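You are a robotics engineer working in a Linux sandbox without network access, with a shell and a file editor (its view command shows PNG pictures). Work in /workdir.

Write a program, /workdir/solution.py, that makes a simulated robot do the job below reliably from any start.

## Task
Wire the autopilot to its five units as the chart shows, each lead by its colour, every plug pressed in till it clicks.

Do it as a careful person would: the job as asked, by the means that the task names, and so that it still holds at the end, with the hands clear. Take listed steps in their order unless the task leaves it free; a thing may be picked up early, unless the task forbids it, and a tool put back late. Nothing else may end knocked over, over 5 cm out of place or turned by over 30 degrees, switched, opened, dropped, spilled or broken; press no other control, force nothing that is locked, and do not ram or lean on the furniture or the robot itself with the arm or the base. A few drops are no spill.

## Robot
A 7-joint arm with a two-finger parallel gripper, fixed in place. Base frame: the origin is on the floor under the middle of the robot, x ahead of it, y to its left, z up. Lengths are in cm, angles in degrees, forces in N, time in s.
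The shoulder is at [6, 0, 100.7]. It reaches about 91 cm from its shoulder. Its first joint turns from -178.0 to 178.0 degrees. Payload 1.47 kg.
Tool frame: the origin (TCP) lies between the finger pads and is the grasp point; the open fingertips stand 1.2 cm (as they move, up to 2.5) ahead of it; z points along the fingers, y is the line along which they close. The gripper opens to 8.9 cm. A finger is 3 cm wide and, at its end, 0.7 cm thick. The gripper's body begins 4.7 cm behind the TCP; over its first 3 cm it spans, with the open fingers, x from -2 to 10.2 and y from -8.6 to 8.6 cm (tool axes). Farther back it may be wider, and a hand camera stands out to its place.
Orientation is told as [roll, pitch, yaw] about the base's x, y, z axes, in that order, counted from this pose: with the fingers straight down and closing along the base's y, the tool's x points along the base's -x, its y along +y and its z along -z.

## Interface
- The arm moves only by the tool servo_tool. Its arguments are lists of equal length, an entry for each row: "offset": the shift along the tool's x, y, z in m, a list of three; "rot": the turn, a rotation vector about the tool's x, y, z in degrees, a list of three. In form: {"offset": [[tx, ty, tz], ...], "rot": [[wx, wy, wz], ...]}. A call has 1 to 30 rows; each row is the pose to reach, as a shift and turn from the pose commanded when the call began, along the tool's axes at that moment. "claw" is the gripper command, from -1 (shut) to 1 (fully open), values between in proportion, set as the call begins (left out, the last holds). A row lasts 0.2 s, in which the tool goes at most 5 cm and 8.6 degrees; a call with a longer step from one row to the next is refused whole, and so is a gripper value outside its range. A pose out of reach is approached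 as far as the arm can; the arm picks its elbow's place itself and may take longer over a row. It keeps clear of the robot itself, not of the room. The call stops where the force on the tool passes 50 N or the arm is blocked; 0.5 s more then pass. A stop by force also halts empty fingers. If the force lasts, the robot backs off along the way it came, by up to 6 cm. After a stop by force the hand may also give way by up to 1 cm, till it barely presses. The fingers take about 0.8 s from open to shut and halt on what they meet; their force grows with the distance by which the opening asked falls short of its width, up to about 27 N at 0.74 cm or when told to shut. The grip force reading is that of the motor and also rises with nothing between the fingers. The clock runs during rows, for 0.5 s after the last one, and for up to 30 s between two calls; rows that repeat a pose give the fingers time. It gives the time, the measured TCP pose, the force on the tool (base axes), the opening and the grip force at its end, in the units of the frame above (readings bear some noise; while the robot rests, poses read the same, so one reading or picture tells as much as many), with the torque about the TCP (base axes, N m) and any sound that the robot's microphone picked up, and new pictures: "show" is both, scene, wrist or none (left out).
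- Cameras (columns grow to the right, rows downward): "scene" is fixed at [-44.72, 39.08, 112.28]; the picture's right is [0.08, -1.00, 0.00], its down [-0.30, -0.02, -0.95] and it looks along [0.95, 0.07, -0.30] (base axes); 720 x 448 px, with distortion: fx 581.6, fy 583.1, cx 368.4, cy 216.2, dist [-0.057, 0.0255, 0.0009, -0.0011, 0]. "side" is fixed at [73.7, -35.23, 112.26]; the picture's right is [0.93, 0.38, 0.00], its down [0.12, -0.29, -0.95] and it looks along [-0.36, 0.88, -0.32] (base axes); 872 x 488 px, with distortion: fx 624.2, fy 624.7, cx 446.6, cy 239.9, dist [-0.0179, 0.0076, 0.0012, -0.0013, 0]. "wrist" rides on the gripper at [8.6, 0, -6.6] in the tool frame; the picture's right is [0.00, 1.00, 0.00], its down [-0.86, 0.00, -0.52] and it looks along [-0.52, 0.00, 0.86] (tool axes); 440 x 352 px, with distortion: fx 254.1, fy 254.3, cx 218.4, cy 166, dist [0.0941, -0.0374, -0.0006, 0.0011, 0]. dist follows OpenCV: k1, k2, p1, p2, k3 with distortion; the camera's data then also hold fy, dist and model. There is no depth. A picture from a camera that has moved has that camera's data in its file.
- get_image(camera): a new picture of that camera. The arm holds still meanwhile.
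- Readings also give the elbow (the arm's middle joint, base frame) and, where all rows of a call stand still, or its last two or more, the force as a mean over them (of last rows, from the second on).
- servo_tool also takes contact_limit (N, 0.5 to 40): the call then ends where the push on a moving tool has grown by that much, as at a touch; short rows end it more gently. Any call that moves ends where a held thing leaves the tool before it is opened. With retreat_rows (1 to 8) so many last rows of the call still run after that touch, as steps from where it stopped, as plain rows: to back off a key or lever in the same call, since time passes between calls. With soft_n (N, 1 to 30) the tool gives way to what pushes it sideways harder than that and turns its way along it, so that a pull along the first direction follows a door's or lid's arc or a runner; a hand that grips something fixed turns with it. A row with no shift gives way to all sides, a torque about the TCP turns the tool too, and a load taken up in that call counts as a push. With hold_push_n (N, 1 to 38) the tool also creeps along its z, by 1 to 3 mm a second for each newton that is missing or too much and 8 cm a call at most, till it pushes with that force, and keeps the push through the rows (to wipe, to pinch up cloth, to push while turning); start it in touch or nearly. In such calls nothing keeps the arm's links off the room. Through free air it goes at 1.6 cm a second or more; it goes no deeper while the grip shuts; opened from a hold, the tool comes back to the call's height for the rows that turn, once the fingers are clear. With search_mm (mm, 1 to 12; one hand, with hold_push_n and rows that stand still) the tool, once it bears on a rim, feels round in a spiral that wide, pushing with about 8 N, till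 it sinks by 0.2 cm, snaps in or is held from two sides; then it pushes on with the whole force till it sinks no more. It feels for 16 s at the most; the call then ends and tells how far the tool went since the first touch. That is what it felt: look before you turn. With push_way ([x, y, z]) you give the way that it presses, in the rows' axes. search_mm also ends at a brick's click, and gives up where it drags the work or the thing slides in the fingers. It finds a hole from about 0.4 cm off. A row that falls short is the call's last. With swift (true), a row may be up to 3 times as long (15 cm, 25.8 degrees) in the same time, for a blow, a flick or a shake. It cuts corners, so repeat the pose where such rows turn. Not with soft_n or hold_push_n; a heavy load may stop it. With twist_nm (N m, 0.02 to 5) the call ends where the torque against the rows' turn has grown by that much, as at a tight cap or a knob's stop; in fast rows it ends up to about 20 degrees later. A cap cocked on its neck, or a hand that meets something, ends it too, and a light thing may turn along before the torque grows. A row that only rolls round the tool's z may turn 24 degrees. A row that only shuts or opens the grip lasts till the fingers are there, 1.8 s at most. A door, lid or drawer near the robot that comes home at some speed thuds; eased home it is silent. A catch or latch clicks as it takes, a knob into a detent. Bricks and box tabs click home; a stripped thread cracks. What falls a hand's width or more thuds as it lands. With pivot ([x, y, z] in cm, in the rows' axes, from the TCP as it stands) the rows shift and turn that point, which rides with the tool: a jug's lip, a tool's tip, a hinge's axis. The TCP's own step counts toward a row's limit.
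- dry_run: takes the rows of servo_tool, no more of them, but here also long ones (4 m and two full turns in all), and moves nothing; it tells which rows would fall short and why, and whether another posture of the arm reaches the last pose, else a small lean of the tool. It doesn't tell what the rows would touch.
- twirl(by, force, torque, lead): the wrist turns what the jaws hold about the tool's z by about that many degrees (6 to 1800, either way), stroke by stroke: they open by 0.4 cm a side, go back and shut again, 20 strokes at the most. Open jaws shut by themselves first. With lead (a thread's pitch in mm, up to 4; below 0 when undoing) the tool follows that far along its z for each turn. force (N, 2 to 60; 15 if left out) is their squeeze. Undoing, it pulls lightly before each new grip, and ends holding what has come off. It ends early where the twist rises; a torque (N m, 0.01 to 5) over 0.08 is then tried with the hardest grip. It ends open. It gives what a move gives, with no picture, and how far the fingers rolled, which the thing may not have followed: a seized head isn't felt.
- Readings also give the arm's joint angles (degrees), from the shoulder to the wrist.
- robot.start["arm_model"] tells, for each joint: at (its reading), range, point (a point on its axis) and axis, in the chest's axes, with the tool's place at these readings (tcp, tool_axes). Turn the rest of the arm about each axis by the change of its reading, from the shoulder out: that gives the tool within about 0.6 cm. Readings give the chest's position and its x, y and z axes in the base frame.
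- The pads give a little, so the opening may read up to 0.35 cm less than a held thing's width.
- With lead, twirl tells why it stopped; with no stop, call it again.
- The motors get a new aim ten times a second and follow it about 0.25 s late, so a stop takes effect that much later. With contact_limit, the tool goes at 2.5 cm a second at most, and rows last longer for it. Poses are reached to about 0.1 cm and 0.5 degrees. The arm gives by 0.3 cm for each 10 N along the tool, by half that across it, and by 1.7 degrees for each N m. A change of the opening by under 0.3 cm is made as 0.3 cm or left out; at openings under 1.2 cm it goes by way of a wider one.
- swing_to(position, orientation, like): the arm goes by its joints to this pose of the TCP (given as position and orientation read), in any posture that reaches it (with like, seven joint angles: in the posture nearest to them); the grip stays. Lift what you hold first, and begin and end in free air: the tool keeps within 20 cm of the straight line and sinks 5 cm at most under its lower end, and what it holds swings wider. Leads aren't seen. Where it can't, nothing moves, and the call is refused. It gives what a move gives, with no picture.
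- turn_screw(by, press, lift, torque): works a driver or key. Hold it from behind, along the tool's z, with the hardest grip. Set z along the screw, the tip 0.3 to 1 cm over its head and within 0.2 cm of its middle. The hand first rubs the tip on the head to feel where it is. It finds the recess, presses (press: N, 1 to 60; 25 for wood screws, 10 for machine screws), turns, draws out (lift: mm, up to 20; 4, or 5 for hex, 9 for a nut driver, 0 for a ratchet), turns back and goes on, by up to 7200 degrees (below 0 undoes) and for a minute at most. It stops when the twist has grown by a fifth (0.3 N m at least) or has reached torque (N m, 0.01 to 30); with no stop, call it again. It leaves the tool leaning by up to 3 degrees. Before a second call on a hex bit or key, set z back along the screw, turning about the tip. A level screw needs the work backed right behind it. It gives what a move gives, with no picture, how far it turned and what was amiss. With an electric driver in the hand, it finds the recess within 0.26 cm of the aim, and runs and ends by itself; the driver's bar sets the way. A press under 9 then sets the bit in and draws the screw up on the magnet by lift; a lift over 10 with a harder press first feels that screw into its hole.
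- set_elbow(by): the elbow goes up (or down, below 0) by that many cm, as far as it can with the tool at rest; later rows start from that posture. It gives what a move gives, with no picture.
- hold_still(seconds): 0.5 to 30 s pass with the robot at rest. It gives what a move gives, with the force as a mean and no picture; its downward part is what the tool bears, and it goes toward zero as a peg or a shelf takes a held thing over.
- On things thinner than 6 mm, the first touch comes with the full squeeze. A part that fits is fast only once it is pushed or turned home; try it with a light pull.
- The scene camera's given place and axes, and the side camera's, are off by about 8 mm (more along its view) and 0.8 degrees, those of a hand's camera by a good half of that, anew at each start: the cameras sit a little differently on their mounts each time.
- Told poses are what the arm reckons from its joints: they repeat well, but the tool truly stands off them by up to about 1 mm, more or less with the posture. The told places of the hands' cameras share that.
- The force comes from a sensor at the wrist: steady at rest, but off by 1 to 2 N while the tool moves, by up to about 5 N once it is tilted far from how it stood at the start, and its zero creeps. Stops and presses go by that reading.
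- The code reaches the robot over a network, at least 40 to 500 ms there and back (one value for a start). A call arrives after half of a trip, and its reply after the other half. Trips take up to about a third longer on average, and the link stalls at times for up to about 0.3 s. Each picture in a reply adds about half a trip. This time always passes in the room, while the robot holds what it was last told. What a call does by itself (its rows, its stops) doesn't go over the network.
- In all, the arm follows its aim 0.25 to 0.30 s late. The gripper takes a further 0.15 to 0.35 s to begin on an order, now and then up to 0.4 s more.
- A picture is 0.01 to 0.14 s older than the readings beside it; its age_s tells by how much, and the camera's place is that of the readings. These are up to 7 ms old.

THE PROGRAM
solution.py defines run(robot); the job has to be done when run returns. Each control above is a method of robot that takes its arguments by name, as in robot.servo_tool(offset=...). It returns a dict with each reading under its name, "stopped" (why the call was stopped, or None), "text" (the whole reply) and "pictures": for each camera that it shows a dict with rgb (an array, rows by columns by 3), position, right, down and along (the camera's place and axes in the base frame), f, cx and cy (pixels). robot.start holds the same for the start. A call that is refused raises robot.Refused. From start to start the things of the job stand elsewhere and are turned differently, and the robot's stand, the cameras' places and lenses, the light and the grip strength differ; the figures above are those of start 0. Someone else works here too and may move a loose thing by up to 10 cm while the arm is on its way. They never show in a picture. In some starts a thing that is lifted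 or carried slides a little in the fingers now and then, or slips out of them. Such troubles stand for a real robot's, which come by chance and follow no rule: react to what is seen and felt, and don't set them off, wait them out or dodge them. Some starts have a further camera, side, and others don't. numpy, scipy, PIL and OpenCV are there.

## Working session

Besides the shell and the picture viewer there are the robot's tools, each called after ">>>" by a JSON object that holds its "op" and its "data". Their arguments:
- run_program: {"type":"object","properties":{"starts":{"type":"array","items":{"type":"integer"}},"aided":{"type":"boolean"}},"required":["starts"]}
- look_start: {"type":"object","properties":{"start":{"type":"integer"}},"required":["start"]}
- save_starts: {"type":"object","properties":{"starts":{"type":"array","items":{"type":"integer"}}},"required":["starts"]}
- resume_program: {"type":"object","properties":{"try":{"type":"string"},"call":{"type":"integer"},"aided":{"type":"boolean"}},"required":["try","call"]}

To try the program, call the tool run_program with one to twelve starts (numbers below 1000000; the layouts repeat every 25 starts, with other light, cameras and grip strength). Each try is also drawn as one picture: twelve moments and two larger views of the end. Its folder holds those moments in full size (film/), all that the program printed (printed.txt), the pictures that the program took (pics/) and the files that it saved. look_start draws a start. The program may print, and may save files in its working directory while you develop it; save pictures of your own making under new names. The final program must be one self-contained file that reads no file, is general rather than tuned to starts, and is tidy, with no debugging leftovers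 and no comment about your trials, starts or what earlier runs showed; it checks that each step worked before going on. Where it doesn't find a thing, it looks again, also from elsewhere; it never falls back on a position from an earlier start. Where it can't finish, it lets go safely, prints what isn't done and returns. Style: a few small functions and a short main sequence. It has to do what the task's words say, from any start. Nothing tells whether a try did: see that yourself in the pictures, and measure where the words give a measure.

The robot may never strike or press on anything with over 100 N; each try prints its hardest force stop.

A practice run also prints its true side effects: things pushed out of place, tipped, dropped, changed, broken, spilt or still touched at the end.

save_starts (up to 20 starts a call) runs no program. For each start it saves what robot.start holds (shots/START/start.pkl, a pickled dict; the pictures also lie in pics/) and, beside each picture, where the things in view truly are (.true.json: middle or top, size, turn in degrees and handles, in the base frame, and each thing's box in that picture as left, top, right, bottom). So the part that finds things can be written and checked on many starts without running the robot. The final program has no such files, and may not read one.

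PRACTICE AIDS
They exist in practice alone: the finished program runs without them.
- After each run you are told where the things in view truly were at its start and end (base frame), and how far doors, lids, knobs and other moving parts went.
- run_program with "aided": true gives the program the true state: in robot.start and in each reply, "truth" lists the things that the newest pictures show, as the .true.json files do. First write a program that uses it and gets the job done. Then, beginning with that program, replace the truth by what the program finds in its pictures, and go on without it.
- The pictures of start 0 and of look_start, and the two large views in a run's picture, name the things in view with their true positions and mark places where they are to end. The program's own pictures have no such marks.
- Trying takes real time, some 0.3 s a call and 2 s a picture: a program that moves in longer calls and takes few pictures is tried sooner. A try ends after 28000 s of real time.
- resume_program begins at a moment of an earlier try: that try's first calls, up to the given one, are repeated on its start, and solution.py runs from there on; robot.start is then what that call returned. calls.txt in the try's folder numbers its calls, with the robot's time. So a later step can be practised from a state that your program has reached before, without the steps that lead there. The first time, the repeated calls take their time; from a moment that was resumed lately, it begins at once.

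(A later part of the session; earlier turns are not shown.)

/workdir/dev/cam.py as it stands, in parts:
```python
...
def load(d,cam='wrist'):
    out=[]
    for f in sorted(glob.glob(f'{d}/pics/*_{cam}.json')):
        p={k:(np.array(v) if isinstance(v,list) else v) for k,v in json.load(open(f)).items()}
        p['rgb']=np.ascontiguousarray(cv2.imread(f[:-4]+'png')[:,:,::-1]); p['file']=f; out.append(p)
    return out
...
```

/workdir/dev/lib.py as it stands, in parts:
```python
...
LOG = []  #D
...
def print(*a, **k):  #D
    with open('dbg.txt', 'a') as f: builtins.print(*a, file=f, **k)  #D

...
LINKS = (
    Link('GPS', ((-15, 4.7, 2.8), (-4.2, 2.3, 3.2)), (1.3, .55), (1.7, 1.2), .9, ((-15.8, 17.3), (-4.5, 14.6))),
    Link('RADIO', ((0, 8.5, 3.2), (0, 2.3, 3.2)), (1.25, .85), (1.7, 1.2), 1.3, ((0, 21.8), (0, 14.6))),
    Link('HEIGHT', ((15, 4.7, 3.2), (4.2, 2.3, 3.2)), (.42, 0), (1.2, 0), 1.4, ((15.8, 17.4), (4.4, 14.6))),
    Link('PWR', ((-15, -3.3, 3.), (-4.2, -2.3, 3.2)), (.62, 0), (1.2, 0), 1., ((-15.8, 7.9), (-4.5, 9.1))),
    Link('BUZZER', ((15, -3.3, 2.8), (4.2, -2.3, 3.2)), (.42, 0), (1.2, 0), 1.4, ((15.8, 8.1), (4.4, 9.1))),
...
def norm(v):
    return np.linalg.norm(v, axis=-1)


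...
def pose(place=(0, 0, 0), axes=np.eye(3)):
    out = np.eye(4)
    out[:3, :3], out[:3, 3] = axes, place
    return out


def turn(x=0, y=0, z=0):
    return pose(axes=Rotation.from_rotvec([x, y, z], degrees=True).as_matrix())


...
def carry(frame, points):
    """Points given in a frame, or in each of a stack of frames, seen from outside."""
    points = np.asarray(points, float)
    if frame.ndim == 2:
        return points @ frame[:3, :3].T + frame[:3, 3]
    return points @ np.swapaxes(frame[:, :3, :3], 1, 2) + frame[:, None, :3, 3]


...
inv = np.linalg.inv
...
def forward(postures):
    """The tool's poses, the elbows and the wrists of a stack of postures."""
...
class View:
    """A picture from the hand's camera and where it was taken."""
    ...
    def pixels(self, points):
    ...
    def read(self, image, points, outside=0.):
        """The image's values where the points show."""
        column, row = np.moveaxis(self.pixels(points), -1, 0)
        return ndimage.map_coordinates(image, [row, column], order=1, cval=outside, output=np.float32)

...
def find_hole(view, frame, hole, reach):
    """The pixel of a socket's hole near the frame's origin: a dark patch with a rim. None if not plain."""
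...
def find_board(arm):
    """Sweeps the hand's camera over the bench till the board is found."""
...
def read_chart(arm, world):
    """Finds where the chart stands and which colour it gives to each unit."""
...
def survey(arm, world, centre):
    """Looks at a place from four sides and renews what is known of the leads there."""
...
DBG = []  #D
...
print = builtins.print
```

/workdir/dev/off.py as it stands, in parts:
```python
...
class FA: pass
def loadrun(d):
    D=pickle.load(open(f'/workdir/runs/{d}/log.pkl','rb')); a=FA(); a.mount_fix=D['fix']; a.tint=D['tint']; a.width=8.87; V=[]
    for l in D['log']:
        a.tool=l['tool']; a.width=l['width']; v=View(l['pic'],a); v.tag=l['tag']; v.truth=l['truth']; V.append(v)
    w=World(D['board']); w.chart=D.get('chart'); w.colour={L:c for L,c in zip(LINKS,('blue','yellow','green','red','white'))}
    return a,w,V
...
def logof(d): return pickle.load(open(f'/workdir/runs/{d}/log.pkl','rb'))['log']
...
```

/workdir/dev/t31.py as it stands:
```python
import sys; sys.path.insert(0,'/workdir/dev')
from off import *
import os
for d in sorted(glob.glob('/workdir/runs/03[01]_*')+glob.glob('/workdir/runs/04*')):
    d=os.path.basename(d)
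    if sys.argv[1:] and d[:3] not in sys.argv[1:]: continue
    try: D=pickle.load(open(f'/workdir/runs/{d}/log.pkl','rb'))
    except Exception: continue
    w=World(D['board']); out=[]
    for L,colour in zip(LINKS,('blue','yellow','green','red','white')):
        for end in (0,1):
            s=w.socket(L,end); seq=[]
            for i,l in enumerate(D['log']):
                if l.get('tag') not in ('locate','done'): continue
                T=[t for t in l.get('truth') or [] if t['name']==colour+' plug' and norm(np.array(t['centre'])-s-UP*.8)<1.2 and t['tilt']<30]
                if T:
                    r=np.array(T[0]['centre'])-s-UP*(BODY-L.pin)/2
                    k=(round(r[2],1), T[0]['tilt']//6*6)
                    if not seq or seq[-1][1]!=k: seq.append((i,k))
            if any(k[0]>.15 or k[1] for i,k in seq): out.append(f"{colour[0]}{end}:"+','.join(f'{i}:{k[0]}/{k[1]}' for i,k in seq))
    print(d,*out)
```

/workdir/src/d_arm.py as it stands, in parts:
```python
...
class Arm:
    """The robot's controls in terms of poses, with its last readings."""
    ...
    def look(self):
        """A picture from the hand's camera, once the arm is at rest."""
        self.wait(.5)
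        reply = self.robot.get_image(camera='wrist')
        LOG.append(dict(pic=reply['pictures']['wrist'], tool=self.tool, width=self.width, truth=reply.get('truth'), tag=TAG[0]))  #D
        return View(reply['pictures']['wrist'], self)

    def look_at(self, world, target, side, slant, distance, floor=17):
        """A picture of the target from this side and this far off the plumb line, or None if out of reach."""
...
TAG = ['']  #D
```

```bash
cd /workdir && head -c 1500 runs/052_start314/calls.txt; echo; ls runs/052_start314 | head; cat runs/052_start314/pics/*wrist.json | head -c 700; echo; cat src/b_kin.py; cat build.py
```

```text
1 3.3 s swing_to
2 4.8 s hold_still
3 5.3 s get_image
4 8.2 s swing_to
5 10.8 s swing_to
6 12.3 s hold_still
7 12.8 s get_image
8 15.4 s swing_to
9 16.9 s hold_still
10 17.4 s get_image
11 19.9 s swing_to
12 22.2 s swing_to
13 23.8 s hold_still
14 24.4 s get_image
15 26.7 s swing_to
16 28.2 s hold_still
17 28.7 s get_image
18 31.0 s swing_to
19 32.5 s hold_still
20 33.0 s get_image
21 35.0 s swing_to
22 36.6 s hold_still
23 37.1 s get_image
24 39.4 s swing_to
25 40.9 s hold_still
26 41.4 s get_image
27 44.0 s swing_to
28 45.6 s hold_still
29 46.1 s get_image
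30 50.6 s swing_to
31 52.6 s swing_to
32 54.2 s hold_still
33 54.7 s get_image
34 58.5 s swing_to
35 60.0 s hold_still
36 60.5 s get_image
37 63.7 s swing_to
38 65.8 s swing_to
39 67.3 s hold_still
40 67.9 s get_image
41 70.0 s swing_to
42 71.5 s hold_still
43 72.1 s get_image
44 74.9 s swing_to
45 77.4 s swing_to
46 78.9 s hold_still
47 79.5 s get_image
48 89.4 s swing_to
49 91.0 s hold_still
50 91.5 s get_image
51 94.0 s swing_to
52 95.5 s hold_still
53 96.1 s get_image
54 98.9 s swing_to
55 101.2 s swing_to
56 102.8 s hold_still
57 103.3 s get_image
58 105.3 s swing_to
59 106.9 s hold_still
60 107.4 s get_image
61 124.8 s swing_to
62 126.4 s swing_to
63 129.7 s servo_tool
64 131.2 s swing_to
65 132.7 s hold_still
66 133.2 s get_image
67 134.9 s servo_tool
68 137.4 s servo_tool
69 140.2 s servo_tool
70 142.8 s servo_tool
71 144.3 s servo_tool
72 147.3 s servo_tool
73 150.1 s servo_tool
74 151.9 s servo_tool
75 154.8 s s
calls.txt
dbg.txt
film
film.png
log.pkl
pics
printed.txt
solution.py
{"position": [21.97, 42.68, 106.58], "right": [-0.0029, 1.0, -0.0036], "down": [0.8542, 0.0044, 0.52], "along": [0.52, -0.0016, -0.8542], "f": 254.1, "cx": 218.4, "cy": 166.0, "fy": 254.3, "dist": [0.0941, -0.0374, -0.0006, 0.0011, 0], "model": "radial", "age_s": 0.129}{"position": [45.77, 39.67, 119.98], "right": [0.7082, -0.706, 0.0002], "down": [-0.6879, -0.6898, 0.2258], "along": [-0.1592, -0.1601, -0.9742], "f": 254.1, "cx": 218.4, "cy": 166.0, "fy": 254.3, "dist": [0.0941, -0.0374, -0.0006, 0.0011, 0], "model": "radial", "age_s": 0.118}{"position": [36.26, 24.47, 103.74], "right": [-0.8087, -0.5721, -0.1369], "down": [-0.5801, 0.8142, 0.0241], "along": [0.0977, 0.0989, -0.9903], "f": 2


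# ---------------------------------------------------------------- the arm's build

SHOULDER, MAST = np.array([6, 0, 100.7]), np.array([-10, 17.])
UPPER, FORE, HAND = np.array([5.25, 0, 29.3]), np.array([-7.75, 0, 34.25]), np.array([-7.6, 0, 24.7])
LOW, HIGH = np.array([-175, -116, -175, -3, -175, -95, -175]), np.array([175, 118, 175, 181, 175, 178, 175])
JOINT_WEIGHT = np.array([.6, 1.5, .6, 1.5, .7, 1, .5])
DOWN = turn(y=180)
MOUNT = aimed((8.6, 0, -6.6), (-.517, 0, .856), (0, 1, 0))
TIP, WIDE = 2.5, 8.87
# The hand's bulk behind the fingers, as balls: x, y, z, radius.
BULK = np.array([(0, y, z, r) for y in (-2.4, 0, 2.4) for z, r in ((-7.5, 2.9), (-10.5, 3.5), (-13.5, 3.7))]
                + [(-4.2, y, z, 1.9) for y in (-1.5, 1.5) for z in (-9.2, -11.3)]
                + [(9.1, 0, -8.5, 2.1), (6.3, 0, -10.8, 1.2), (0, 0, -18, 5), (0, 0, -24, 6)])
# One finger with its levers, y counted from the pad.
FINGER = np.array([(x, y, z, 0) for x in (-1.5, -.5, .5, 1.5) for y in (0, .7) for z in (TIP, 1.7, .8, -.4, -1.7)]
                  + [(x, 1.25, z, 0) for x in (-.85, .85) for z in (1.5, .3, -.9)]
                  + [(0, .8, -2.3, 1.4), (0, 2.3, -3.4, 1.5), (0, 3.6, -4.3, 1.6), (0, 3.2, -6.3, 1.6)])


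def finger(width, side):
    return (FINGER + [0, width / 2, -1.3 * excess((width - 2) / (WIDE - 2)), 0]) * [1, side, 1, 1]


def hand_balls(width):
    return np.vstack([finger(width, 1), finger(width, -1), BULK])


def spin(angles, axis):
    return Rotation.from_rotvec(np.outer(angles, np.eye(3)[axis])).as_matrix()


def forward(postures):
    """The tool's poses, the elbows and the wrists of a stack of postures."""
    q = np.radians(np.atleast_2d(postures)).T
    upper = spin(q[0], 2) @ spin(q[1], 1) @ spin(q[2], 2)
    fore = upper @ spin(q[3], 1)
    hand = fore @ spin(q[4], 2) @ spin(q[5], 1)
    elbow = SHOULDER + upper @ UPPER
    wrist = elbow + fore @ FORE
    tools = np.tile(np.eye(4), (len(hand), 1, 1))
    tools[:, :3, :3], tools[:, :3, 3] = hand @ spin(q[6] + np.pi, 2), wrist + hand @ HAND
    return tools, elbow, wrist


def straying(run):
    """How far one swing from a run's first posture to its last takes fingertips or camera off the run's way."""
    def marks(postures):
        return carry(forward(postures)[0], [(0, 0, TIP), (8, 0, -8)])

    way = marks(run)
    way = np.vstack([np.linspace(a, b, 3, endpoint=False) for a, b in zip(way, way[1:])])
    return norm(marks(np.linspace(run[0], run[-1], len(way), endpoint=False)) - way).max()


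def inverse(tool):
    """The postures that reach a pose, found in closed form for each angle of the last joint."""
    q7 = np.radians(np.arange(-170, 170.1, 2.5))
    hand = tool[:3, :3] @ spin(-q7 - np.pi, 2)
    reach = tool[:3, 3] - hand @ HAND - SHOULDER
    bend = (norm(reach) ** 2 - UPPER @ UPPER - FORE @ FORE) / (2 * norm(UPPER) * norm(FORE))
    q7, hand, reach, bend = (v[abs(bend) < 1] for v in (q7, hand, reach, bend))
    if not len(q7):
        return np.zeros((0, 7))
    q4 = np.arccos(bend) + np.arctan2(UPPER[0], UPPER[2]) - np.arctan2(FORE[0], FORE[2])
    elbow = spin(q4, 1)
    w, w0 = unit(reach), unit(UPPER + elbow @ FORE)
    n0 = np.cross([0, 1., 0], w0)
    along = (hand[:, :, 1] * w).sum(1)
    across = hand[:, :, 1] - along[:, None] * w + 1e-9
    cos = -(elbow[:, :, 2] * w0).sum(1) * along / ((elbow[:, :, 2] * n0).sum(1) * norm(across))
    sin = np.sqrt(np.maximum(1 - cos ** 2, 0))
    found = []
    for swivel, flip in product((1, -1), (1, -1)):
        n = cos[:, None] * unit(across) + swivel * sin[:, None] * np.cross(w, unit(across))
        upper = np.stack([n, np.cross(w, n), w], -1) @ np.stack([n0, np.cross(w0, n0), w0], -2)
        rest = np.swapaxes(upper @ elbow, 1, 2) @ hand
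        found.append(np.c_[np.arctan2(flip * upper[:, 1, 2], flip * upper[:, 0, 2]),
                           flip * np.arccos(np.clip(upper[:, 2, 2], -1, 1)),
                           np.arctan2(flip * upper[:, 2, 1], -flip * upper[:, 2, 0]), q4,
                           np.arctan2(-rest[:, 0, 1], rest[:, 1, 1]),
                           np.arctan2(-rest[:, 2, 0], rest[:, 2, 2]), q7][abs(cos) < 1])
    found = np.degrees(np.vstack(found))
    return found[((found > LOW + 4) & (found < HIGH - 4)).all(1)]


def excess(value):
    return np.maximum(value, 0) ** 2


def strain(postures):
    """How awkward postures are: near the mast, the robot's own body or a joint's end, or with a low elbow."""
    q = np.atleast_2d(postures)
    _, elbow, wrist = forward(q)
    upper_end = SHOULDER + spin(np.radians(q[:, 0]), 2) @ spin(np.radians(q[:, 1]), 1) @ UP * UPPER[2]
    mast = np.min([norm(p[:, :2] - MAST) for p in (upper_end, elbow, (elbow + wrist) / 2, wrist)], 0)
    return (.3 * excess(17 - mast) + .03 * excess(116 - elbow[:, 2]) + .1 * excess(88 - wrist[:, 2])
            + .03 * excess(q[:, 3] - 150) + .02 * excess(38 - q[:, 3]) + .004 * excess(15 - abs(q[:, 5]))
            + .01 * excess(abs(q[:, [0, 4, 6]]) - [140, 150, 155]).sum(1) + .001 * excess(abs(q[:, 2]) - 55)
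            + .02 * excess(-70 - q[:, 5]) + .02 * excess(q[:, 5] - 140) + .0005 * excess(abs(q[:, 4]) - 80))


def lean_and_twist(tool):
    """A pose's turn, split into the lean of the fingers and the heading of the camera's side."""
    z = tool[:3, 2]
    axis = np.cross(z, UP) + 1e-12
    lean = unit(axis) * np.arctan2(norm(axis), -z[2])
    x = Rotation.from_rotvec(-lean).as_matrix() @ tool[:3, 0]
    return lean, np.degrees(np.arctan2(x[1], x[0]))


def between(first, last, long_way=False):
    """Closely spaced poses from one pose to another, twisting the short or the long way round."""
    (lean0, twist0), (lean1, twist1) = lean_and_twist(first), lean_and_twist(last)
    twist = (twist1 - twist0 + 180) % 360 - 180
    twist -= 360 * np.sign(twist) * long_way
    shift = last[:3, 3] - first[:3, 3]
    steps = int(max(norm(shift) / 2.5, np.hypot(np.degrees(norm(lean1 - lean0)), twist) / 7.5)) + 1
    return [pose(first[:3, 3] + f * shift, Rotation.from_rotvec(lean0 + f * (lean1 - lean0)).as_matrix())
            @ turn(z=twist0 + f * twist - 180) @ DOWN for f in np.arange(1, steps + 1) / steps]


def through(stops, long_way=False):
    """Closely spaced poses through several stops; the largest twist may go the long way round."""
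    legs = list(zip(stops, stops[1:]))
    main = np.argmax([abs((lean_and_twist(a)[1] - lean_and_twist(b)[1] + 180) % 360 - 180) for a, b in legs])
    return [tool for index, leg in enumerate(legs) for tool in between(*leg, long_way and index == main)]
import sys,glob,re
src=''.join(open(f).read() for f in sorted(glob.glob('/workdir/src/*.py')))
mode=sys.argv[1] if len(sys.argv)>1 else 'dev'
open('/workdir/dev/lib.py','w').write(src+'\nprint = builtins.print\n')
if mode=='final': src=''.join(l for l in src.splitlines(True) if not l.rstrip().endswith('#D'))
elif mode!='dev': src+='\n'+open(mode).read()
open('/workdir/solution.py','w').write(src)
```

```bash
cd /workdir && sed -i "s/LOG.append(dict(pic=reply\['pictures'\]\['wrist'\], tool=self.tool,/LOG.append(dict(pic=reply['pictures']['wrist'], joints=self.joints, tool=self.tool,/" src/d_arm.py && cat > dev/e_cal.py <<'E'
def run(robot):
    arm = Arm(robot)
    world = find_board(arm)
    DBG.extend([world, arm])
    read_chart(arm, world)
    TAG[0] = 'first'
    for x in (28, -28):
        survey(arm, world, carry(world.board, (x, 4, 0)))
    TAG[0] = 'done'
    for x in (8, -8):
        survey(arm, world, carry(world.board, (x, 2, 0)))
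    TAG[0] = 'inspect'
    views = [arm.look_at(world, carry(world.board, (x, 1, 3)), world.front + side, 50, 28, 12)
             for x, sides in ((-9, (-120, -70, -25, 25, 70)), (9, (-70, -25, 25, 70, 120))) for side in sides]
    pickle.dump(dict(log=LOG, board=world.board, chart=world.chart, fix=arm.mount_fix, tint=arm.tint), open('log.pkl', 'wb'))
E
python3 build.py dev/e_cal.py
```

```text
(no output)
```

>>> {"op": "run_program", "data": {"starts": [314,311,246,267,304], "aided": true}}

```text
start 314: the program ran to its end; ended at 272 s after 131 calls; force stops 0; side effects: none; picture: runs/053_start314/film.png
truly, at the start (base frame, cm): red lead middle [11.1, 46.5, 73.3]; red plug middle [15.3, 38.5, 73.6], turned -138.0 degrees; red plug middle [18.6, 41.5, 73.6], turned -138.0 degrees; blue lead middle [16.4, 55.7, 73.3]; blue plug middle [20.3, 47.6, 73.6], turned -140.0 degrees; blue plug middle [23.7, 50.4, 73.6], turned -140.0 degrees; yellow lead middle [23.1, 64.5, 73.3]; yellow plug middle [26.8, 56.1, 73.6], turned -142.0 degrees; yellow plug middle [30.2, 58.9, 73.6], turned -142.0 degrees; green lead middle [67.4, 9.1, 73.3]; green plug middle [58.6, 11.9, 73.6], turned 59.0 degrees; green plug middle [60.9, 15.7, 73.6], turned 59.0 degrees; white lead middle [59.1, 0.7, 73.3]; white plug middle [50.7, 4.6, 73.6], turned 51.0 degrees; white plug middle [53.5, 8.1, 73.6], turned 51.0 degrees; wiring chart middle [55.2, 41.4, 87.5], turned -46.0 degrees
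truly, at the end (base frame, cm): red lead middle [11.1, 46.5, 73.3]; red plug middle [15.3, 38.5, 73.6], turned -138.0 degrees; red plug middle [18.6, 41.5, 73.6], turned -138.0 degrees; blue lead middle [16.4, 55.7, 73.3]; blue plug middle [20.3, 47.6, 73.6], turned -140.0 degrees; blue plug middle [23.7, 50.4, 73.6], turned -140.0 degrees; yellow lead middle [23.1, 64.5, 73.3]; yellow plug middle [26.8, 56.1, 73.6], turned -142.0 degrees; yellow plug middle [30.2, 58.9, 73.6], turned -142.0 degrees; green lead middle [67.4, 9.1, 73.3]; green plug middle [58.6, 11.9, 73.6], turned 59.0 degrees; green plug middle [60.9, 15.7, 73.6], turned 59.0 degrees; white lead middle [59.1, 0.7, 73.3]; white plug middle [50.7, 4.6, 73.6], turned 51.0 degrees; white plug middle [53.5, 8.1, 73.6], turned 51.0 degrees; wiring chart middle [55.2, 41.4, 87.5], turned -46.0 degrees

start 311: the program ran to its end; ended at 215 s after 133 calls; force stops 0; side effects: none; picture: runs/053_start311/film.png
truly, at the start (base frame, cm): red lead middle [14.0, 55.8, 73.3]; red plug middle [20.4, 49.4, 73.6], turned -121.0 degrees; red plug middle [22.7, 53.2, 73.6], turned -121.0 degrees; blue lead middle [21.6, 64.1, 73.3]; blue plug middle [26.0, 56.2, 73.6], turned -136.0 degrees; blue plug middle [29.2, 59.2, 73.6], turned -136.0 degrees; yellow lead middle [28.4, 63.5, 73.3]; yellow plug middle [34.9, 56.7, 73.6], turned -107.0 degrees; yellow plug middle [36.2, 60.9, 73.6], turned -107.0 degrees; green lead middle [77.3, 19.5, 73.3]; green plug middle [72.8, 27.6, 73.6], turned 15.0 degrees; green plug middle [77.1, 28.7, 73.6], turned 15.0 degrees; white lead middle [63.2, 6.1, 73.3]; white plug middle [58.6, 14.1, 73.6], turned 17.0 degrees; white plug middle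 [62.8, 15.3, 73.6], turned 17.0 degrees; wiring chart middle [59.1, 57.4, 87.5], turned -51.0 degrees
truly, at the end (base frame, cm): red lead middle [14.0, 55.8, 73.3]; red plug middle [20.4, 49.4, 73.6], turned -121.0 degrees; red plug middle [22.7, 53.2, 73.6], turned -121.0 degrees; blue lead middle [21.6, 64.1, 73.3]; blue plug middle [26.0, 56.2, 73.6], turned -136.0 degrees; blue plug middle [29.2, 59.2, 73.6], turned -136.0 degrees; yellow lead middle [28.4, 63.5, 73.3]; yellow plug middle [34.9, 56.7, 73.6], turned -107.0 degrees; yellow plug middle [36.2, 60.9, 73.6], turned -107.0 degrees; green lead middle [77.3, 19.5, 73.3]; green plug middle [72.8, 27.6, 73.6], turned 15.0 degrees; green plug middle [77.1, 28.7, 73.6], turned 15.0 degrees; white lead middle [63.2, 6.1, 73.3]; white plug middle [58.6, 14.1, 73.6], turned 17.0 degrees; white plug middle [62.8, 15.3, 73.6], turned 17.0 degrees; wiring chart middle [59.1, 57.4, 87.5], turned -51.0 degrees

start 246: the program ran to its end; ended at 209 s after 129 calls; force stops 0; side effects: none; picture: runs/053_start246/film.png
truly, at the start (base frame, cm): red lead middle [15.1, 41.5, 73.3]; red plug middle [20.8, 34.5, 73.6], turned -127.0 degrees; red plug middle [23.4, 38.0, 73.6], turned -127.0 degrees; blue lead middle [20.6, 50.1, 73.3]; blue plug middle [25.2, 42.4, 73.6], turned -135.0 degrees; blue plug middle [28.3, 45.5, 73.6], turned -135.0 degrees; yellow lead middle [37.7, 56.3, 73.3]; yellow plug middle [42.6, 48.5, 73.6], turned -133.0 degrees; yellow plug middle [45.7, 51.7, 73.6], turned -133.0 degrees; green lead middle [73.0, 0.8, 73.3]; green plug middle [64.8, 5.0, 73.6], turned 49.0 degrees; green plug middle [67.7, 8.4, 73.6], turned 49.0 degrees; white lead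 middle [67.7, -2.8, 73.3]; white plug middle [59.0, 0.0, 73.6], turned 58.0 degrees; white plug middle [61.3, 3.8, 73.6], turned 58.0 degrees; wiring chart middle [67.5, 29.5, 87.5], turned -46.0 degrees
truly, at the end (base frame, cm): red lead middle [15.1, 41.5, 73.3]; red plug middle [20.8, 34.5, 73.6], turned -127.0 degrees; red plug middle [23.4, 38.0, 73.6], turned -127.0 degrees; blue lead middle [20.6, 50.1, 73.3]; blue plug middle [25.2, 42.4, 73.6], turned -135.0 degrees; blue plug middle [28.3, 45.5, 73.6], turned -135.0 degrees; yellow lead middle [37.7, 56.3, 73.3]; yellow plug middle [42.6, 48.5, 73.6], turned -133.0 degrees; yellow plug middle [45.7, 51.7, 73.6], turned -133.0 degrees; green lead middle [73.0, 0.8, 73.3]; green plug middle [64.8, 5.0, 73.6], turned 49.0 degrees; green plug middle [67.7, 8.4, 73.6], turned 49.0 degrees; white lead middle [67.7, -2.8, 73.3]; white plug middle [59.0, 0.0, 73.6], turned 58.0 degrees; white plug middle [61.3, 3.8, 73.6], turned 58.0 degrees; wiring chart middle [67.5, 29.5, 87.5], turned -46.0 degrees

start 267: the program ran to its end; ended at 203 s after 137 calls; force stops 0; side effects: none; picture: runs/053_start267/film.png
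truly, at the start (base frame, cm): red lead middle [16.8, 48.1, 73.3]; red plug middle [22.1, 40.9, 73.6], turned -130.0 degrees; red plug middle [25.0, 44.2, 73.6], turned -130.0 degrees; blue lead middle [25.0, 52.7, 73.3]; blue plug middle [29.4, 44.9, 73.6], turned -136.0 degrees; blue plug middle [32.6, 47.9, 73.6], turned -136.0 degrees; yellow lead middle [27.8, 58.9, 73.3]; yellow plug middle [34.3, 52.4, 73.6], turned -123.0 degrees; yellow plug middle [36.4, 56.0, 73.6], turned -118.0 degrees; green lead middle [78.9, 12.2, 73.3]; green plug middle [69.7, 12.1, 73.6], turned 77.0 degrees; green plug middle [70.7, 16.4, 73.6], turned 77.0 degrees; white lead middle [66.0, 1.9, 73.3]; white plug middle [57.9, 6.4, 73.6], turned 47.0 degrees; white plug middle [60.9, 9.6, 73.6], turned 47.0 degrees; wiring chart middle [66.8, 39.0, 87.5], turned -42.0 degrees
truly, at the end (base frame, cm): red lead middle [16.8, 48.1, 73.3]; red plug middle [22.1, 40.9, 73.6], turned -130.0 degrees; red plug middle [25.0, 44.2, 73.6], turned -130.0 degrees; blue lead middle [25.0, 52.7, 73.3]; blue plug middle [29.4, 44.9, 73.6], turned -136.0 degrees; blue plug middle [32.6, 47.9, 73.6], turned -136.0 degrees; yellow lead middle [27.8, 58.9, 73.3]; yellow plug middle [34.3, 52.4, 73.6], turned -123.0 degrees; yellow plug middle [36.4, 56.0, 73.6], turned -118.0 degrees; green lead middle [78.9, 12.2, 73.3]; green plug middle [69.7, 12.1, 73.6], turned 77.0 degrees; green plug middle [70.7, 16.4, 73.6], turned 77.0 degrees; white lead middle [66.0, 1.9, 73.3]; white plug middle [57.9, 6.4, 73.6], turned 47.0 degrees; white plug middle [60.9, 9.6, 73.6], turned 47.0 degrees; wiring chart middle [66.8, 39.0, 87.5], turned -42.0 degrees

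start 304: the program ran to its end; ended at 238 s after 129 calls; force stops 0; side effects: none; picture: runs/053_start304/film.png
truly, at the start (base frame, cm): red lead middle [14.3, 49.3, 73.3]; red plug middle [19.4, 41.9, 73.6], turned -132.0 degrees; red plug middle [22.3, 45.2, 73.6], turned -132.0 degrees; blue lead middle [19.1, 58.6, 73.3]; blue plug middle [23.3, 50.7, 73.6], turned -138.0 degrees; blue plug middle [26.6, 53.6, 73.6], turned -138.0 degrees; yellow lead middle [31.8, 66.9, 73.3]; yellow plug middle [34.2, 58.0, 73.6], turned -151.0 degrees; yellow plug middle [38.0, 60.2, 73.6], turned -151.0 degrees; green lead middle [73.9, 16.2, 73.3]; green plug middle [64.7, 16.8, 73.6], turned 73.0 degrees; green plug middle [66.0, 21.0, 73.6], turned 73.0 degrees; white lead middle [65.4, 7.1, 73.3]; white plug middle [56.8, 10.4, 73.6], turned 55.0 degrees; white plug middle [59.3, 14.1, 73.6], turned 55.0 degrees
truly, at the end (base frame, cm): red lead middle [14.3, 49.3, 73.3]; red plug middle [19.4, 41.9, 73.6], turned -132.0 degrees; red plug middle [22.3, 45.2, 73.6], turned -132.0 degrees; blue lead middle [19.1, 58.6, 73.3]; blue plug middle [23.3, 50.7, 73.6], turned -138.0 degrees; blue plug middle [26.6, 53.6, 73.6], turned -138.0 degrees; yellow lead middle [31.8, 66.9, 73.3]; yellow plug middle [34.2, 58.0, 73.6], turned -151.0 degrees; yellow plug middle [38.0, 60.2, 73.6], turned -151.0 degrees; green lead middle [73.9, 16.2, 73.3]; green plug middle [64.7, 16.8, 73.6], turned 73.0 degrees; green plug middle [66.0, 21.0, 73.6], turned 73.0 degrees; white lead middle [65.4, 7.1, 73.3]; white plug middle [56.8, 10.4, 73.6], turned 55.0 degrees; white plug middle [59.3, 14.1, 73.6], turned 55.0 degrees; wiring chart middle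 [64.1, 39.0, 87.5], turned -48.0 degrees
```

```bash
cd /workdir/dev && cat > t59.py <<'E'
from off import *
import sys,os
from multiprocessing import Pool
def rv(m): return np.r_[m[:3,3],Rotation.from_matrix(m[:3,:3]).as_rotvec(degrees=True)]
def holes_of(w,V,reach=.8):
    H=[]
    for i,v in enumerate(V):
        for L in LINKS:
            for s in L.sockets:
                if v.read(v.free,carry(w.board,[s]))[0]<.99: continue
                h=find_hole(v,w.board@pose(s),L.hole,reach)
                if h is not None: H.append((i,s,h))
    return H
def one(d):
    a,w,V=loadrun(d); Q=np.array([l['joints'] for l in logof(d)])
    H=holes_of(w,V); 
    return dict(d=d,Q=Q,H=H,told=[v.told for v in V],tool=[v.tool for v in V],tags=[v.tag for v in V],board=w.board,fix=a.mount_fix,pic={k:v for k,v in logof(d)[0]['pic'].items() if k!='rgb'})
if __name__=='__main__':
    R=[os.path.basename(d) for d in sorted(glob.glob('/workdir/runs/053_*'))]
    with Pool(4) as p: pickle.dump(p.map(one,R),open('t59.pkl','wb'))
E
python3 t59.py; cat > t60.py <<'E'
from off import *
def rv(m): return np.r_[m[:3,3],Rotation.from_matrix(m[:3,:3]).as_rotvec(degrees=True)]
def setup(D):
    a=FA(); a.tool=np.eye(4); a.width=8; a.mount_fix=np.eye(4); v=View(dict(D['pic'],rgb=None),a); v.told=np.eye(4)
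    I=np.array([h[0] for h in D['H']]); S=np.array([h[1] for h in D['H']]); P=np.array([h[2] for h in D['H']])
    told=np.array(D['told']); F0=inv(forward(D['Q'])[0])
    def res(x):
        cam=forward(D['Q']+x[10:17])[0]@F0@told@pose(x[:3])@turn(*x[3:6])
        b=D['board']@pose(x[6:9])@turn(z=x[9])
        p=np.einsum('nij,nj->ni',inv(cam)[I],np.c_[carry(b,S),np.ones(len(S))])[:,:3]
        return v.pixels(p)-P
    return I,res
def fit(I,res,use,wj):
    m=np.isin(I,use)
    return least_squares(lambda x:np.r_[res(x)[m].ravel(),x[:6]/3,x[10:]*wj],np.zeros(17),loss='cauchy',f_scale=.75).x
if __name__=='__main__':
  for D in pickle.load(open('t59.pkl','rb')):
    I,res=setup(D); n=len(D['Q']); tags=np.array(D['tags'])
    for name,use,wj in (('cal',range(1,9),1e3),('cal+j',range(1,9),2),('first',range(0,18),1e3),('first+j',range(0,18),2),('all',range(n),1e3),('all+j',range(n),2)):
        x=fit(I,res,list(use),wj); r=norm(res(x))
        print(D['d'],f'{name:8}',*[f'{t or "cal"} {np.median(r[tags[I]==t]):.2f}' for t in ('','first','done','inspect')],x[:6],x[6:10],x[10:] if wj<10 else '')
E
python3 t60.py
```

```text
053_start246 cal      cal 0.20 first 1.19 done 1.06 inspect 0.87 [ 0.29 -0.04  0.29 -0.07  0.01 -0.1 ] [-0. -0.  0.  0.] 
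053_start246 cal+j    cal 0.12 first 0.70 done 0.56 inspect 0.55 [ 0.27 -0.07  0.29 -0.04  0.05 -0.11] [-0.02  0.   -0.01  0.05] [ 0.   -0.03  0.05  0.03  0.04 -0.04 -0.  ]
053_start246 first    cal 0.37 first 0.46 done 0.37 inspect 0.44 [ 0.3  -0.04  0.28  0.05  0.02 -0.03] [ 0.04 -0.03  0.02 -0.05] 
053_start246 first+j  cal 0.17 first 0.19 done 0.31 inspect 0.37 [ 0.23 -0.08  0.3   0.05  0.12 -0.12] [ 0.01  0.02 -0.03  0.04] [-0.   -0.04  0.04  0.03  0.09 -0.09 -0.01]
053_start246 all      cal 0.38 first 0.39 done 0.26 inspect 0.39 [ 0.29 -0.04  0.27  0.07  0.03 -0.03] [ 0.05 -0.04  0.03 -0.05] 
053_start246 all+j    cal 0.19 first 0.24 done 0.13 inspect 0.14 [ 0.25 -0.08  0.29  0.04  0.09 -0.11] [-0.    0.02 -0.02  0.04] [ 0.    0.    0.04 -0.    0.07 -0.07 -0.02]
053_start267 cal      cal 0.26 first 0.76 done 0.54 inspect 0.78 [-0.19  0.08  0.37 -0.07  0.28 -0.43] [ 0. -0.  0. -0.] 
053_start267 cal+j    cal 0.12 first 0.56 done 0.59 inspect 0.56 [-0.15  0.05  0.34  0.07  0.17 -0.37] [ 0.03 -0.05 -0.06 -0.03] [ 0.   -0.01 -0.09  0.06 -0.15 -0.06 -0.01]
053_start267 first    cal 0.35 first 0.48 done 0.42 inspect 0.65 [-0.21  0.08  0.35  0.01  0.3  -0.44] [-0.03 -0.   -0.    0.01] 
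053_start267 first+j  cal 0.16 first 0.22 done 0.18 inspect 0.31 [-0.11  0.08  0.35  0.06  0.12 -0.37] [ 0.01 -0.03 -0.04 -0.  ] [-0.   -0.06 -0.03  0.09 -0.09 -0.07 -0.01]
053_start267 all      cal 0.40 first 0.44 done 0.42 inspect 0.47 [-0.2   0.07  0.33 -0.01  0.3  -0.44] [-0.03 -0.    0.01  0.05] 
053_start267 all+j    cal 0.20 first 0.24 done 0.18 inspect 0.18 [-0.12  0.06  0.33  0.03  0.13 -0.38] [ 0.06 -0.05 -0.03 -0.06] [-0.   -0.04 -0.09  0.07 -0.09 -0.07 -0.02]
053_start304 cal      cal 0.36 first 0.40 done 0.67 inspect 0.62 [ 0.24  0.17  0.98  0.35 -0.35 -0.54] [ 0.  0. -0.  0.] 
053_start304 cal+j    cal 0.13 first 0.36 done 0.36 inspect 0.33 [ 0.26  0.15  0.93  0.29 -0.37 -0.49] [ 0.   -0.08 -0.07 -0.05] [-0.    0.14 -0.03  0.03 -0.04 -0.01 -0.  ]
053_start304 first    cal 0.24 first 0.24 done 0.48 inspect 0.55 [ 0.19  0.14  1.    0.29 -0.26 -0.51] [-0.01  0.02 -0.01 -0.02] 
053_start304 first+j  cal 0.15 first 0.14 done 0.15 inspect 0.16 [ 0.24  0.13  0.98  0.26 -0.35 -0.47] [ 0.   -0.   -0.06 -0.06] [ 0.    0.14 -0.03 -0.03 -0.05 -0.01  0.  ]
053_start304 all      cal 0.32 first 0.19 done 0.27 inspect 0.36 [ 0.2   0.16  0.98  0.29 -0.28 -0.51] [-0.04  0.02  0.02 -0.01] 
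053_start304 all+j    cal 0.15 first 0.11 done 0.12 inspect 0.14 [ 0.24  0.12  0.99  0.26 -0.35 -0.47] [-0.    0.02 -0.06 -0.05] [-0.    0.12 -0.02 -0.04 -0.05 -0.01 -0.  ]
053_start311 cal      cal 0.26 first 0.44 done 0.73 inspect 0.81 [ 0.17  0.05 -0.32 -0.19  0.18  0.04] [ 0.  0. -0. -0.] 
053_start311 cal+j    cal 0.12 first 0.48 done 0.24 inspect 0.39 [ 0.17  0.06 -0.32 -0.23  0.15  0.01] [ 0.12  0.01  0.04 -0.11] [-0.   -0.04 -0.09 -0.08  0.1   0.08 -0.  ]
053_start311 first    cal 0.31 first 0.33 done 0.80 inspect 0.69 [ 0.21  0.02 -0.32 -0.3   0.09  0.01] [ 0.02  0.01 -0.    0.03] 
053_start311 first+j  cal 0.13 first 0.14 done 0.17 inspect 0.38 [ 0.16  0.07 -0.35 -0.26  0.19  0.01] [ 0.09 -0.03  0.05 -0.05] [ 0.   -0.05 -0.06 -0.04  0.09  0.09 -0.01]
053_start311 all      cal 0.41 first 0.39 done 0.49 inspect 0.45 [ 0.19  0.09 -0.31 -0.22  0.11  0.07] [ 0.07 -0.01 -0.02 -0.03] 
053_start311 all+j    cal 0.19 first 0.14 done 0.15 inspect 0.24 [ 0.17  0.06 -0.33 -0.29  0.18  0.03] [ 0.08 -0.01  0.06 -0.04] [ 0.   -0.06 -0.04 -0.05  0.09  0.09 -0.02]
053_start314 cal      cal 0.46 first 2.83 done 2.51 inspect 2.65 [-0.08  0.3  -0.19 -0.33 -0.06 -0.37] [-0. -0.  0. -0.] 
053_start314 cal+j    cal 0.16 first 0.24 done 0.30 inspect 0.61 [-0.18  0.27 -0.21 -0.05  0.04 -0.43] [ 0.02  0.04  0.03 -0.15] [-0.   -0.01 -0.01 -0.08  0.28 -0.04 -0.01]
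053_start314 first    cal 0.71 first 1.31 done 1.41 inspect 1.64 [-0.03  0.33 -0.16 -0.08 -0.21 -0.04] [ 0.07 -0.01 -0.03 -0.28] 
053_start314 first+j  cal 0.18 first 0.16 done 0.26 inspect 0.53 [-0.19  0.24 -0.2  -0.1   0.08 -0.4 ] [ 0.04  0.05  0.02 -0.17] [ 0.   -0.02 -0.03 -0.08  0.28 -0.05 -0.02]
053_start314 all      cal 0.98 first 0.78 done 0.66 inspect 0.68 [-0.13  0.19 -0.23 -0.21 -0.05 -0.09] [ 0.17 -0.08  0.03 -0.31] 
053_start314 all+j    cal 0.20 first 0.20 done 0.17 inspect 0.14 [-0.18  0.24 -0.22 -0.12  0.06 -0.37] [ 0.08  0.   -0.01 -0.21] [ 0.   -0.03 -0.08 -0.    0.26 -0.11 -0.02]
```

```bash
cd /workdir/dev && cat > t61.py <<'E'
from t60 import *
for D in pickle.load(open('t59.pkl','rb')):
    I,res=setup(D); n=len(D['Q']); tags=np.array(D['tags']); idx=np.arange(n)
    for name,ts in (('cal+insp',('','inspect')),('cal+first',('','first')),('cal+done',('','done')),('c+f+i',('','first','inspect'))):
      for wj in (2,):
        x=fit(I,res,idx[np.isin(tags,ts)&(idx>0)],wj); r=norm(res(x))
        print(D['d'],f'{name:10}',wj,*[f'{t or "cal"} {np.median(r[tags[I]==t]):.2f}' for t in ('','first','done','inspect')],x[6:10],x[11:16])
E
python3 t61.py; cat ../src/c_world.py | sed -n 1,60p
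```

```text
053_start246 cal+insp   2 cal 0.22 first 0.29 done 0.17 inspect 0.12 [-0.    0.02 -0.01  0.05] [-0.01  0.04 -0.01  0.07 -0.06]
053_start246 cal+first  2 cal 0.17 first 0.19 done 0.31 inspect 0.36 [ 0.01  0.02 -0.03  0.04] [-0.04  0.04  0.03  0.09 -0.08]
053_start246 cal+done   2 cal 0.21 first 0.20 done 0.13 inspect 0.23 [-0.01  0.   -0.02  0.03] [-0.02  0.05  0.03  0.07 -0.07]
053_start246 c+f+i      2 cal 0.19 first 0.23 done 0.16 inspect 0.14 [-0.    0.02 -0.02  0.05] [-0.    0.04 -0.01  0.07 -0.06]
053_start267 cal+insp   2 cal 0.20 first 0.28 done 0.23 inspect 0.17 [ 0.06 -0.06 -0.04 -0.05] [-0.04 -0.1   0.08 -0.09 -0.07]
053_start267 cal+first  2 cal 0.16 first 0.22 done 0.18 inspect 0.30 [ 0.01 -0.03 -0.04 -0.  ] [-0.06 -0.03  0.09 -0.09 -0.07]
053_start267 cal+done   2 cal 0.16 first 0.30 done 0.16 inspect 0.26 [ 0.02 -0.05 -0.03 -0.02] [-0.05 -0.05  0.09 -0.09 -0.06]
053_start267 c+f+i      2 cal 0.21 first 0.25 done 0.21 inspect 0.17 [ 0.06 -0.05 -0.04 -0.07] [-0.04 -0.1   0.07 -0.09 -0.07]
053_start304 cal+insp   2 cal 0.16 first 0.16 done 0.22 inspect 0.13 [-0.01  0.01 -0.05 -0.05] [ 0.12 -0.02 -0.04 -0.04 -0.01]
053_start304 cal+first  2 cal 0.15 first 0.13 done 0.15 inspect 0.19 [ 0.01 -0.   -0.06 -0.07] [ 0.13 -0.04 -0.03 -0.05 -0.01]
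053_start304 cal+done   2 cal 0.15 first 0.13 done 0.13 inspect 0.18 [-0.01  0.01 -0.07 -0.02] [ 0.14 -0.01 -0.03 -0.05 -0.01]
053_start304 c+f+i      2 cal 0.15 first 0.14 done 0.18 inspect 0.14 [-0.    0.01 -0.06 -0.06] [ 0.12 -0.03 -0.04 -0.04 -0.01]
053_start311 cal+insp   2 cal 0.17 first 0.27 done 0.20 inspect 0.20 [ 0.09  0.01  0.06 -0.06] [-0.06 -0.03 -0.07  0.08  0.1 ]
053_start311 cal+first  2 cal 0.15 first 0.13 done 0.18 inspect 0.38 [ 0.1  -0.03  0.05 -0.06] [-0.05 -0.07 -0.04  0.09  0.09]
053_start311 cal+done   2 cal 0.15 first 0.25 done 0.14 inspect 0.33 [ 0.12 -0.    0.04 -0.09] [-0.05 -0.08 -0.05  0.1   0.08]
053_start311 c+f+i      2 cal 0.17 first 0.16 done 0.17 inspect 0.22 [ 0.08 -0.    0.06 -0.04] [-0.06 -0.03 -0.06  0.08  0.1 ]
053_start314 cal+insp   2 cal 0.20 first 0.29 done 0.21 inspect 0.11 [ 0.08 -0.01 -0.01 -0.21] [-0.02 -0.09  0.    0.26 -0.12]
053_start314 cal+first  2 cal 0.18 first 0.14 done 0.26 inspect 0.52 [ 0.05  0.05  0.02 -0.18] [-0.03 -0.04 -0.08  0.28 -0.05]
053_start314 cal+done   2 cal 0.18 first 0.21 done 0.19 inspect 0.29 [ 0.07  0.01  0.01 -0.2 ] [-0.02 -0.08 -0.03  0.26 -0.08]
053_start314 c+f+i      2 cal 0.20 first 0.24 done 0.20 inspect 0.11 [ 0.09  0.   -0.01 -0.21] [-0.03 -0.08 -0.01  0.26 -0.11]


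# ---------------------------------------------------------------- what is known of the room

class World:
    """The board, the chart, the seated plugs and the leads, as last seen."""

    def __init__(self, board):
        self.board, self.chart = board, None
        self.front = np.degrees(np.arctan2(-board[1, 1], -board[0, 1]))
        self.colour = {}
        self.seated = set()
        self.leads = {link: np.zeros((0, 3)) for link in LINKS}
        self.loose = {link: [] for link in LINKS}
        self.expected, self.failed = {}, []

    def socket(self, link, end):
        return carry(self.board, link.sockets[end])

    def home(self, link, end, lean=0):
        """A plug's pose in its socket."""
        return aimed(self.socket(link, end), -UP, heading(self.front + lean))

    def seats(self, link):
        return [self.home(link, end) for end in (0, 1) if (link, end) in self.seated]

    def open_end(self, link):
        return next((end for end in (0, 1) if (link, end) not in self.seated), None)

    def unfinished(self):
        return [link for link in LINKS if self.open_end(link) is not None]

    def loose_places(self, link):
        """Where the lead's loose plugs were seen, and where one should lie."""
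        return [plug[:3, 3] for plug in self.loose[link]] + [self.expected.get(link, self.board[:3, 3])]

    def height(self, points):
        return points[..., 2] - self.board[2, 3]

    def ground(self, points):
        """The height of the top that lies under each point: the table's, the plate's or a case's."""
        x, y, _ = np.moveaxis(carry(inv(self.board), points), -1, 0)
        return np.max([top * ((x0 < x) & (x < x1) & (y0 < y) & (y < y1)) for x0, x1, y0, y1, top in CASES], 0)

    def solids(self):
        """Boxes, each as the pose of its middle and its half sizes."""
        boxes = [(self.board @ pose(((x0 + x1) / 2, (y0 + y1) / 2, 0)), ((x1 - x0) / 2, (y1 - y0) / 2, top))
                 for x0, x1, y0, y1, top in CASES]
        boxes += [(self.board @ pose(link.sockets[end]), (link.body[0] / 2, .6, BODY + RELIEF))
                  for link, end in self.seated]
        boxes.append((self.board @ pose((0, WALL + 50, 0)), (200, 50, 200)))
        if self.chart is None:
            return boxes + [(self.board @ pose((0, 36, 0)), (40, 20, CHART_HEIGHT))]
        return boxes + [(self.chart @ pose((0, 8, CHART_HEIGHT / 2)), (CHART_WIDTH / 2, 8, CHART_HEIGHT / 2))]

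    def gap(self, points):
        """The distance from points to the nearest solid thing on the table."""
        gaps = []
        for frame, half in self.solids():
            out = abs(carry(inv(frame), points)) - half
```

```bash
cd /workdir/dev && sed -i "s#glob.glob('/workdir/runs/04\*')#glob.glob('/workdir/runs/0[4-9]*')#" t31.py && python3 t31.py 052; sed -n 236,294p ../runs/052_start314/dbg.txt | cut -c1-190
```

```text
052_start304
052_start306
052_start311
052_start313
052_start314 g1:67:-0.1/0,280:0.0/0,291:0.1/0,303:0.2/0
052_start319 w1:91:0.3/0,131:-0.0/0
  UNPLUG green 1
green 1 plan c4 g1 a60B b-1 w1.2 at[4 2] y0 dip90 roll0 move none t 3566.6 n 230
   blocked [ 0.04 -0.03 -1.36]
  TROUBLE something is in the way of the fingers t 3592.4
HEIGHT: something is in the way of the fingers
  TROUBLE no loose plug was found t 3774.2
HEIGHT: no loose plug was found
  TROUBLE no loose plug was found t 3924.7
HEIGHT: no loose plug was found
  UNPLUG green 0
green 0 plan c7 g1 a60B b-1 w1.2 at[15  5] y0 dip90 roll0 rest[33 -2] y-22 move none t 3924.7 n 279
   grip 1.2 [-0.    0.03 -0.02] true[ 0.02 -0.07  0.06] tilt 2 vs 0
   then c6 g1 a60B b-1 w1.2 at[15  5] y0 dip90 roll0 rest[33 -2] y-12
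   HEARD pop 3959.6
   HEARD thud 3961.7
  TROUBLE the arm was stopped: the held thing left the tool; the commanded pose is now the measured one t 3961.7
HEIGHT: the arm was stopped: the held thing left the tool; the commanded pose is now the measured one
green 0 plan c11 g0 a14A b-1 w1.2 at[24  3] y19 dip-0 roll0 rest[33 -2] y-37 move none t 3989.3 n 284
   ready 0.93 0.94 [-0.   -0.08 -0.02] true[-0.06 -0.07  0.13] tilt 90 vs 90
   grip 1.12 [-0.02 -0.04 -0.02] true[-0.06  0.02  0.08] tilt 90 vs 90
   then c10 g0 a14A b-1 w1.2 at[24  3] y19 dip-0 roll0 rest[33 -2] y-104
   HEARD thud 4029.5
  TROUBLE the arm was stopped: the held thing left the tool; the commanded pose is now the measured one t 4029.5
HEIGHT: the arm was stopped: the held thing left the tool; the commanded pose is now the measured one
  TEASE c3 g0 a-20A b-1 w1.2 at[18  2] y-174 dip-69 roll-0 rest[26  6] y131 290
   pinch 0.29
green 0 plan c9 g3 a14A b1 w1.2 at[26  1] y-80 dip0 roll0 rest[33 -2] y-75 move none t 4140.0 n 295
   ready 0.9 0.94 [ 0.    0.07 -0.08] true[-0.06  0.12  0.09] tilt 90 vs 90
   grip 1.12 [0.04 0.01 0.01] true[-0.06  0.05  0.03] tilt 89 vs 90
   then c8 g3 a14A b1 w1.2 at[26  1] y-80 dip0 roll0 rest[33 -2] y-169
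   HEARD thud 4172.7
  TROUBLE the arm was stopped: the held thing left the tool; the commanded pose is now the measured one t 4172.7
HEIGHT: the arm was stopped: the held thing left the tool; the commanded pose is now the measured one
green 0 plan c7 g0 a14A b1 w1.2 at[24 -9] y-94 dip0 roll0 rest[33 -2] y145 move none t 4198.2 n 301
   ready 0.9 0.93 [ 0.    0.06 -0.09] true[-0.06  0.14 -0.02] tilt 90 vs 90
   grip 1.15 [-0.02 -0.01  0.04] true[-0.06  0.06  0.05] tilt 89 vs 90
   then c7 g0 a14A b1 w1.2 at[24 -9] y-94 dip0 roll0 rest[33 -2] y-44
   HEARD thud 4231.0
  TROUBLE the arm was stopped: the held thing left the tool; the commanded pose is now the measured one t 4231.0
HEIGHT: the arm was stopped: the held thing left the tool; the commanded pose is now the measured one
  TEASE c5 g0 a-20A b-1 w1.2 at[ 9 -1] y124 dip-34 roll-0 rest[26 -1] y124 331
   pinch 0.29
   HEARD pop 4449.0
   FORCE  at 55 N (the  4450.7 [21. -2.  8.]
   HEARD pop 4450.7
  TROUBLE the arm was stopped: the force on the tool passed its limit at 55 N (the readings are from after the t 4450.7
HEIGHT: the arm was stopped: the force on the tool passed its limit at 55 N (the readings are from after the stop); the commanded pose is now the measured one
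  UNSEATED w0 4
green 0 plan c23 g14 a60B b1 w1.2 at[22  2] y-26 dip16 roll0 rest[33 -2] y126 move none t 4488.9 n 336
   ready 0.93 0.98 [-0.   -0.01 -0.03] true[-0.26 -0.06  0.12] tilt 73 vs 74
   blocked [ 0.06 -0.02 -3.38]
  TROUBLE something is in the way of the fingers t 4510.6
HEIGHT: something is in the way of the fingers
  TEASE c6 g0 a0A b1 w1.2 at[21 -9] y-98 dip23 roll0 rest[31 -2] y-43 342
   pinch 0.24
green 0 plan c29 g12 a43A b1 w1.2 at[23  1] y42 dip0 roll0 rest[34  5] y155 move none t 4637.0 n 347
   ready 0.0 0.0 [-0.    0.11  0.77] true[-0.06 -0.41 -0.59] tilt 90 vs 90
  TROUBLE the plug is not where it was seen t 4665.0
HEIGHT: the plug is not where it was seen
```

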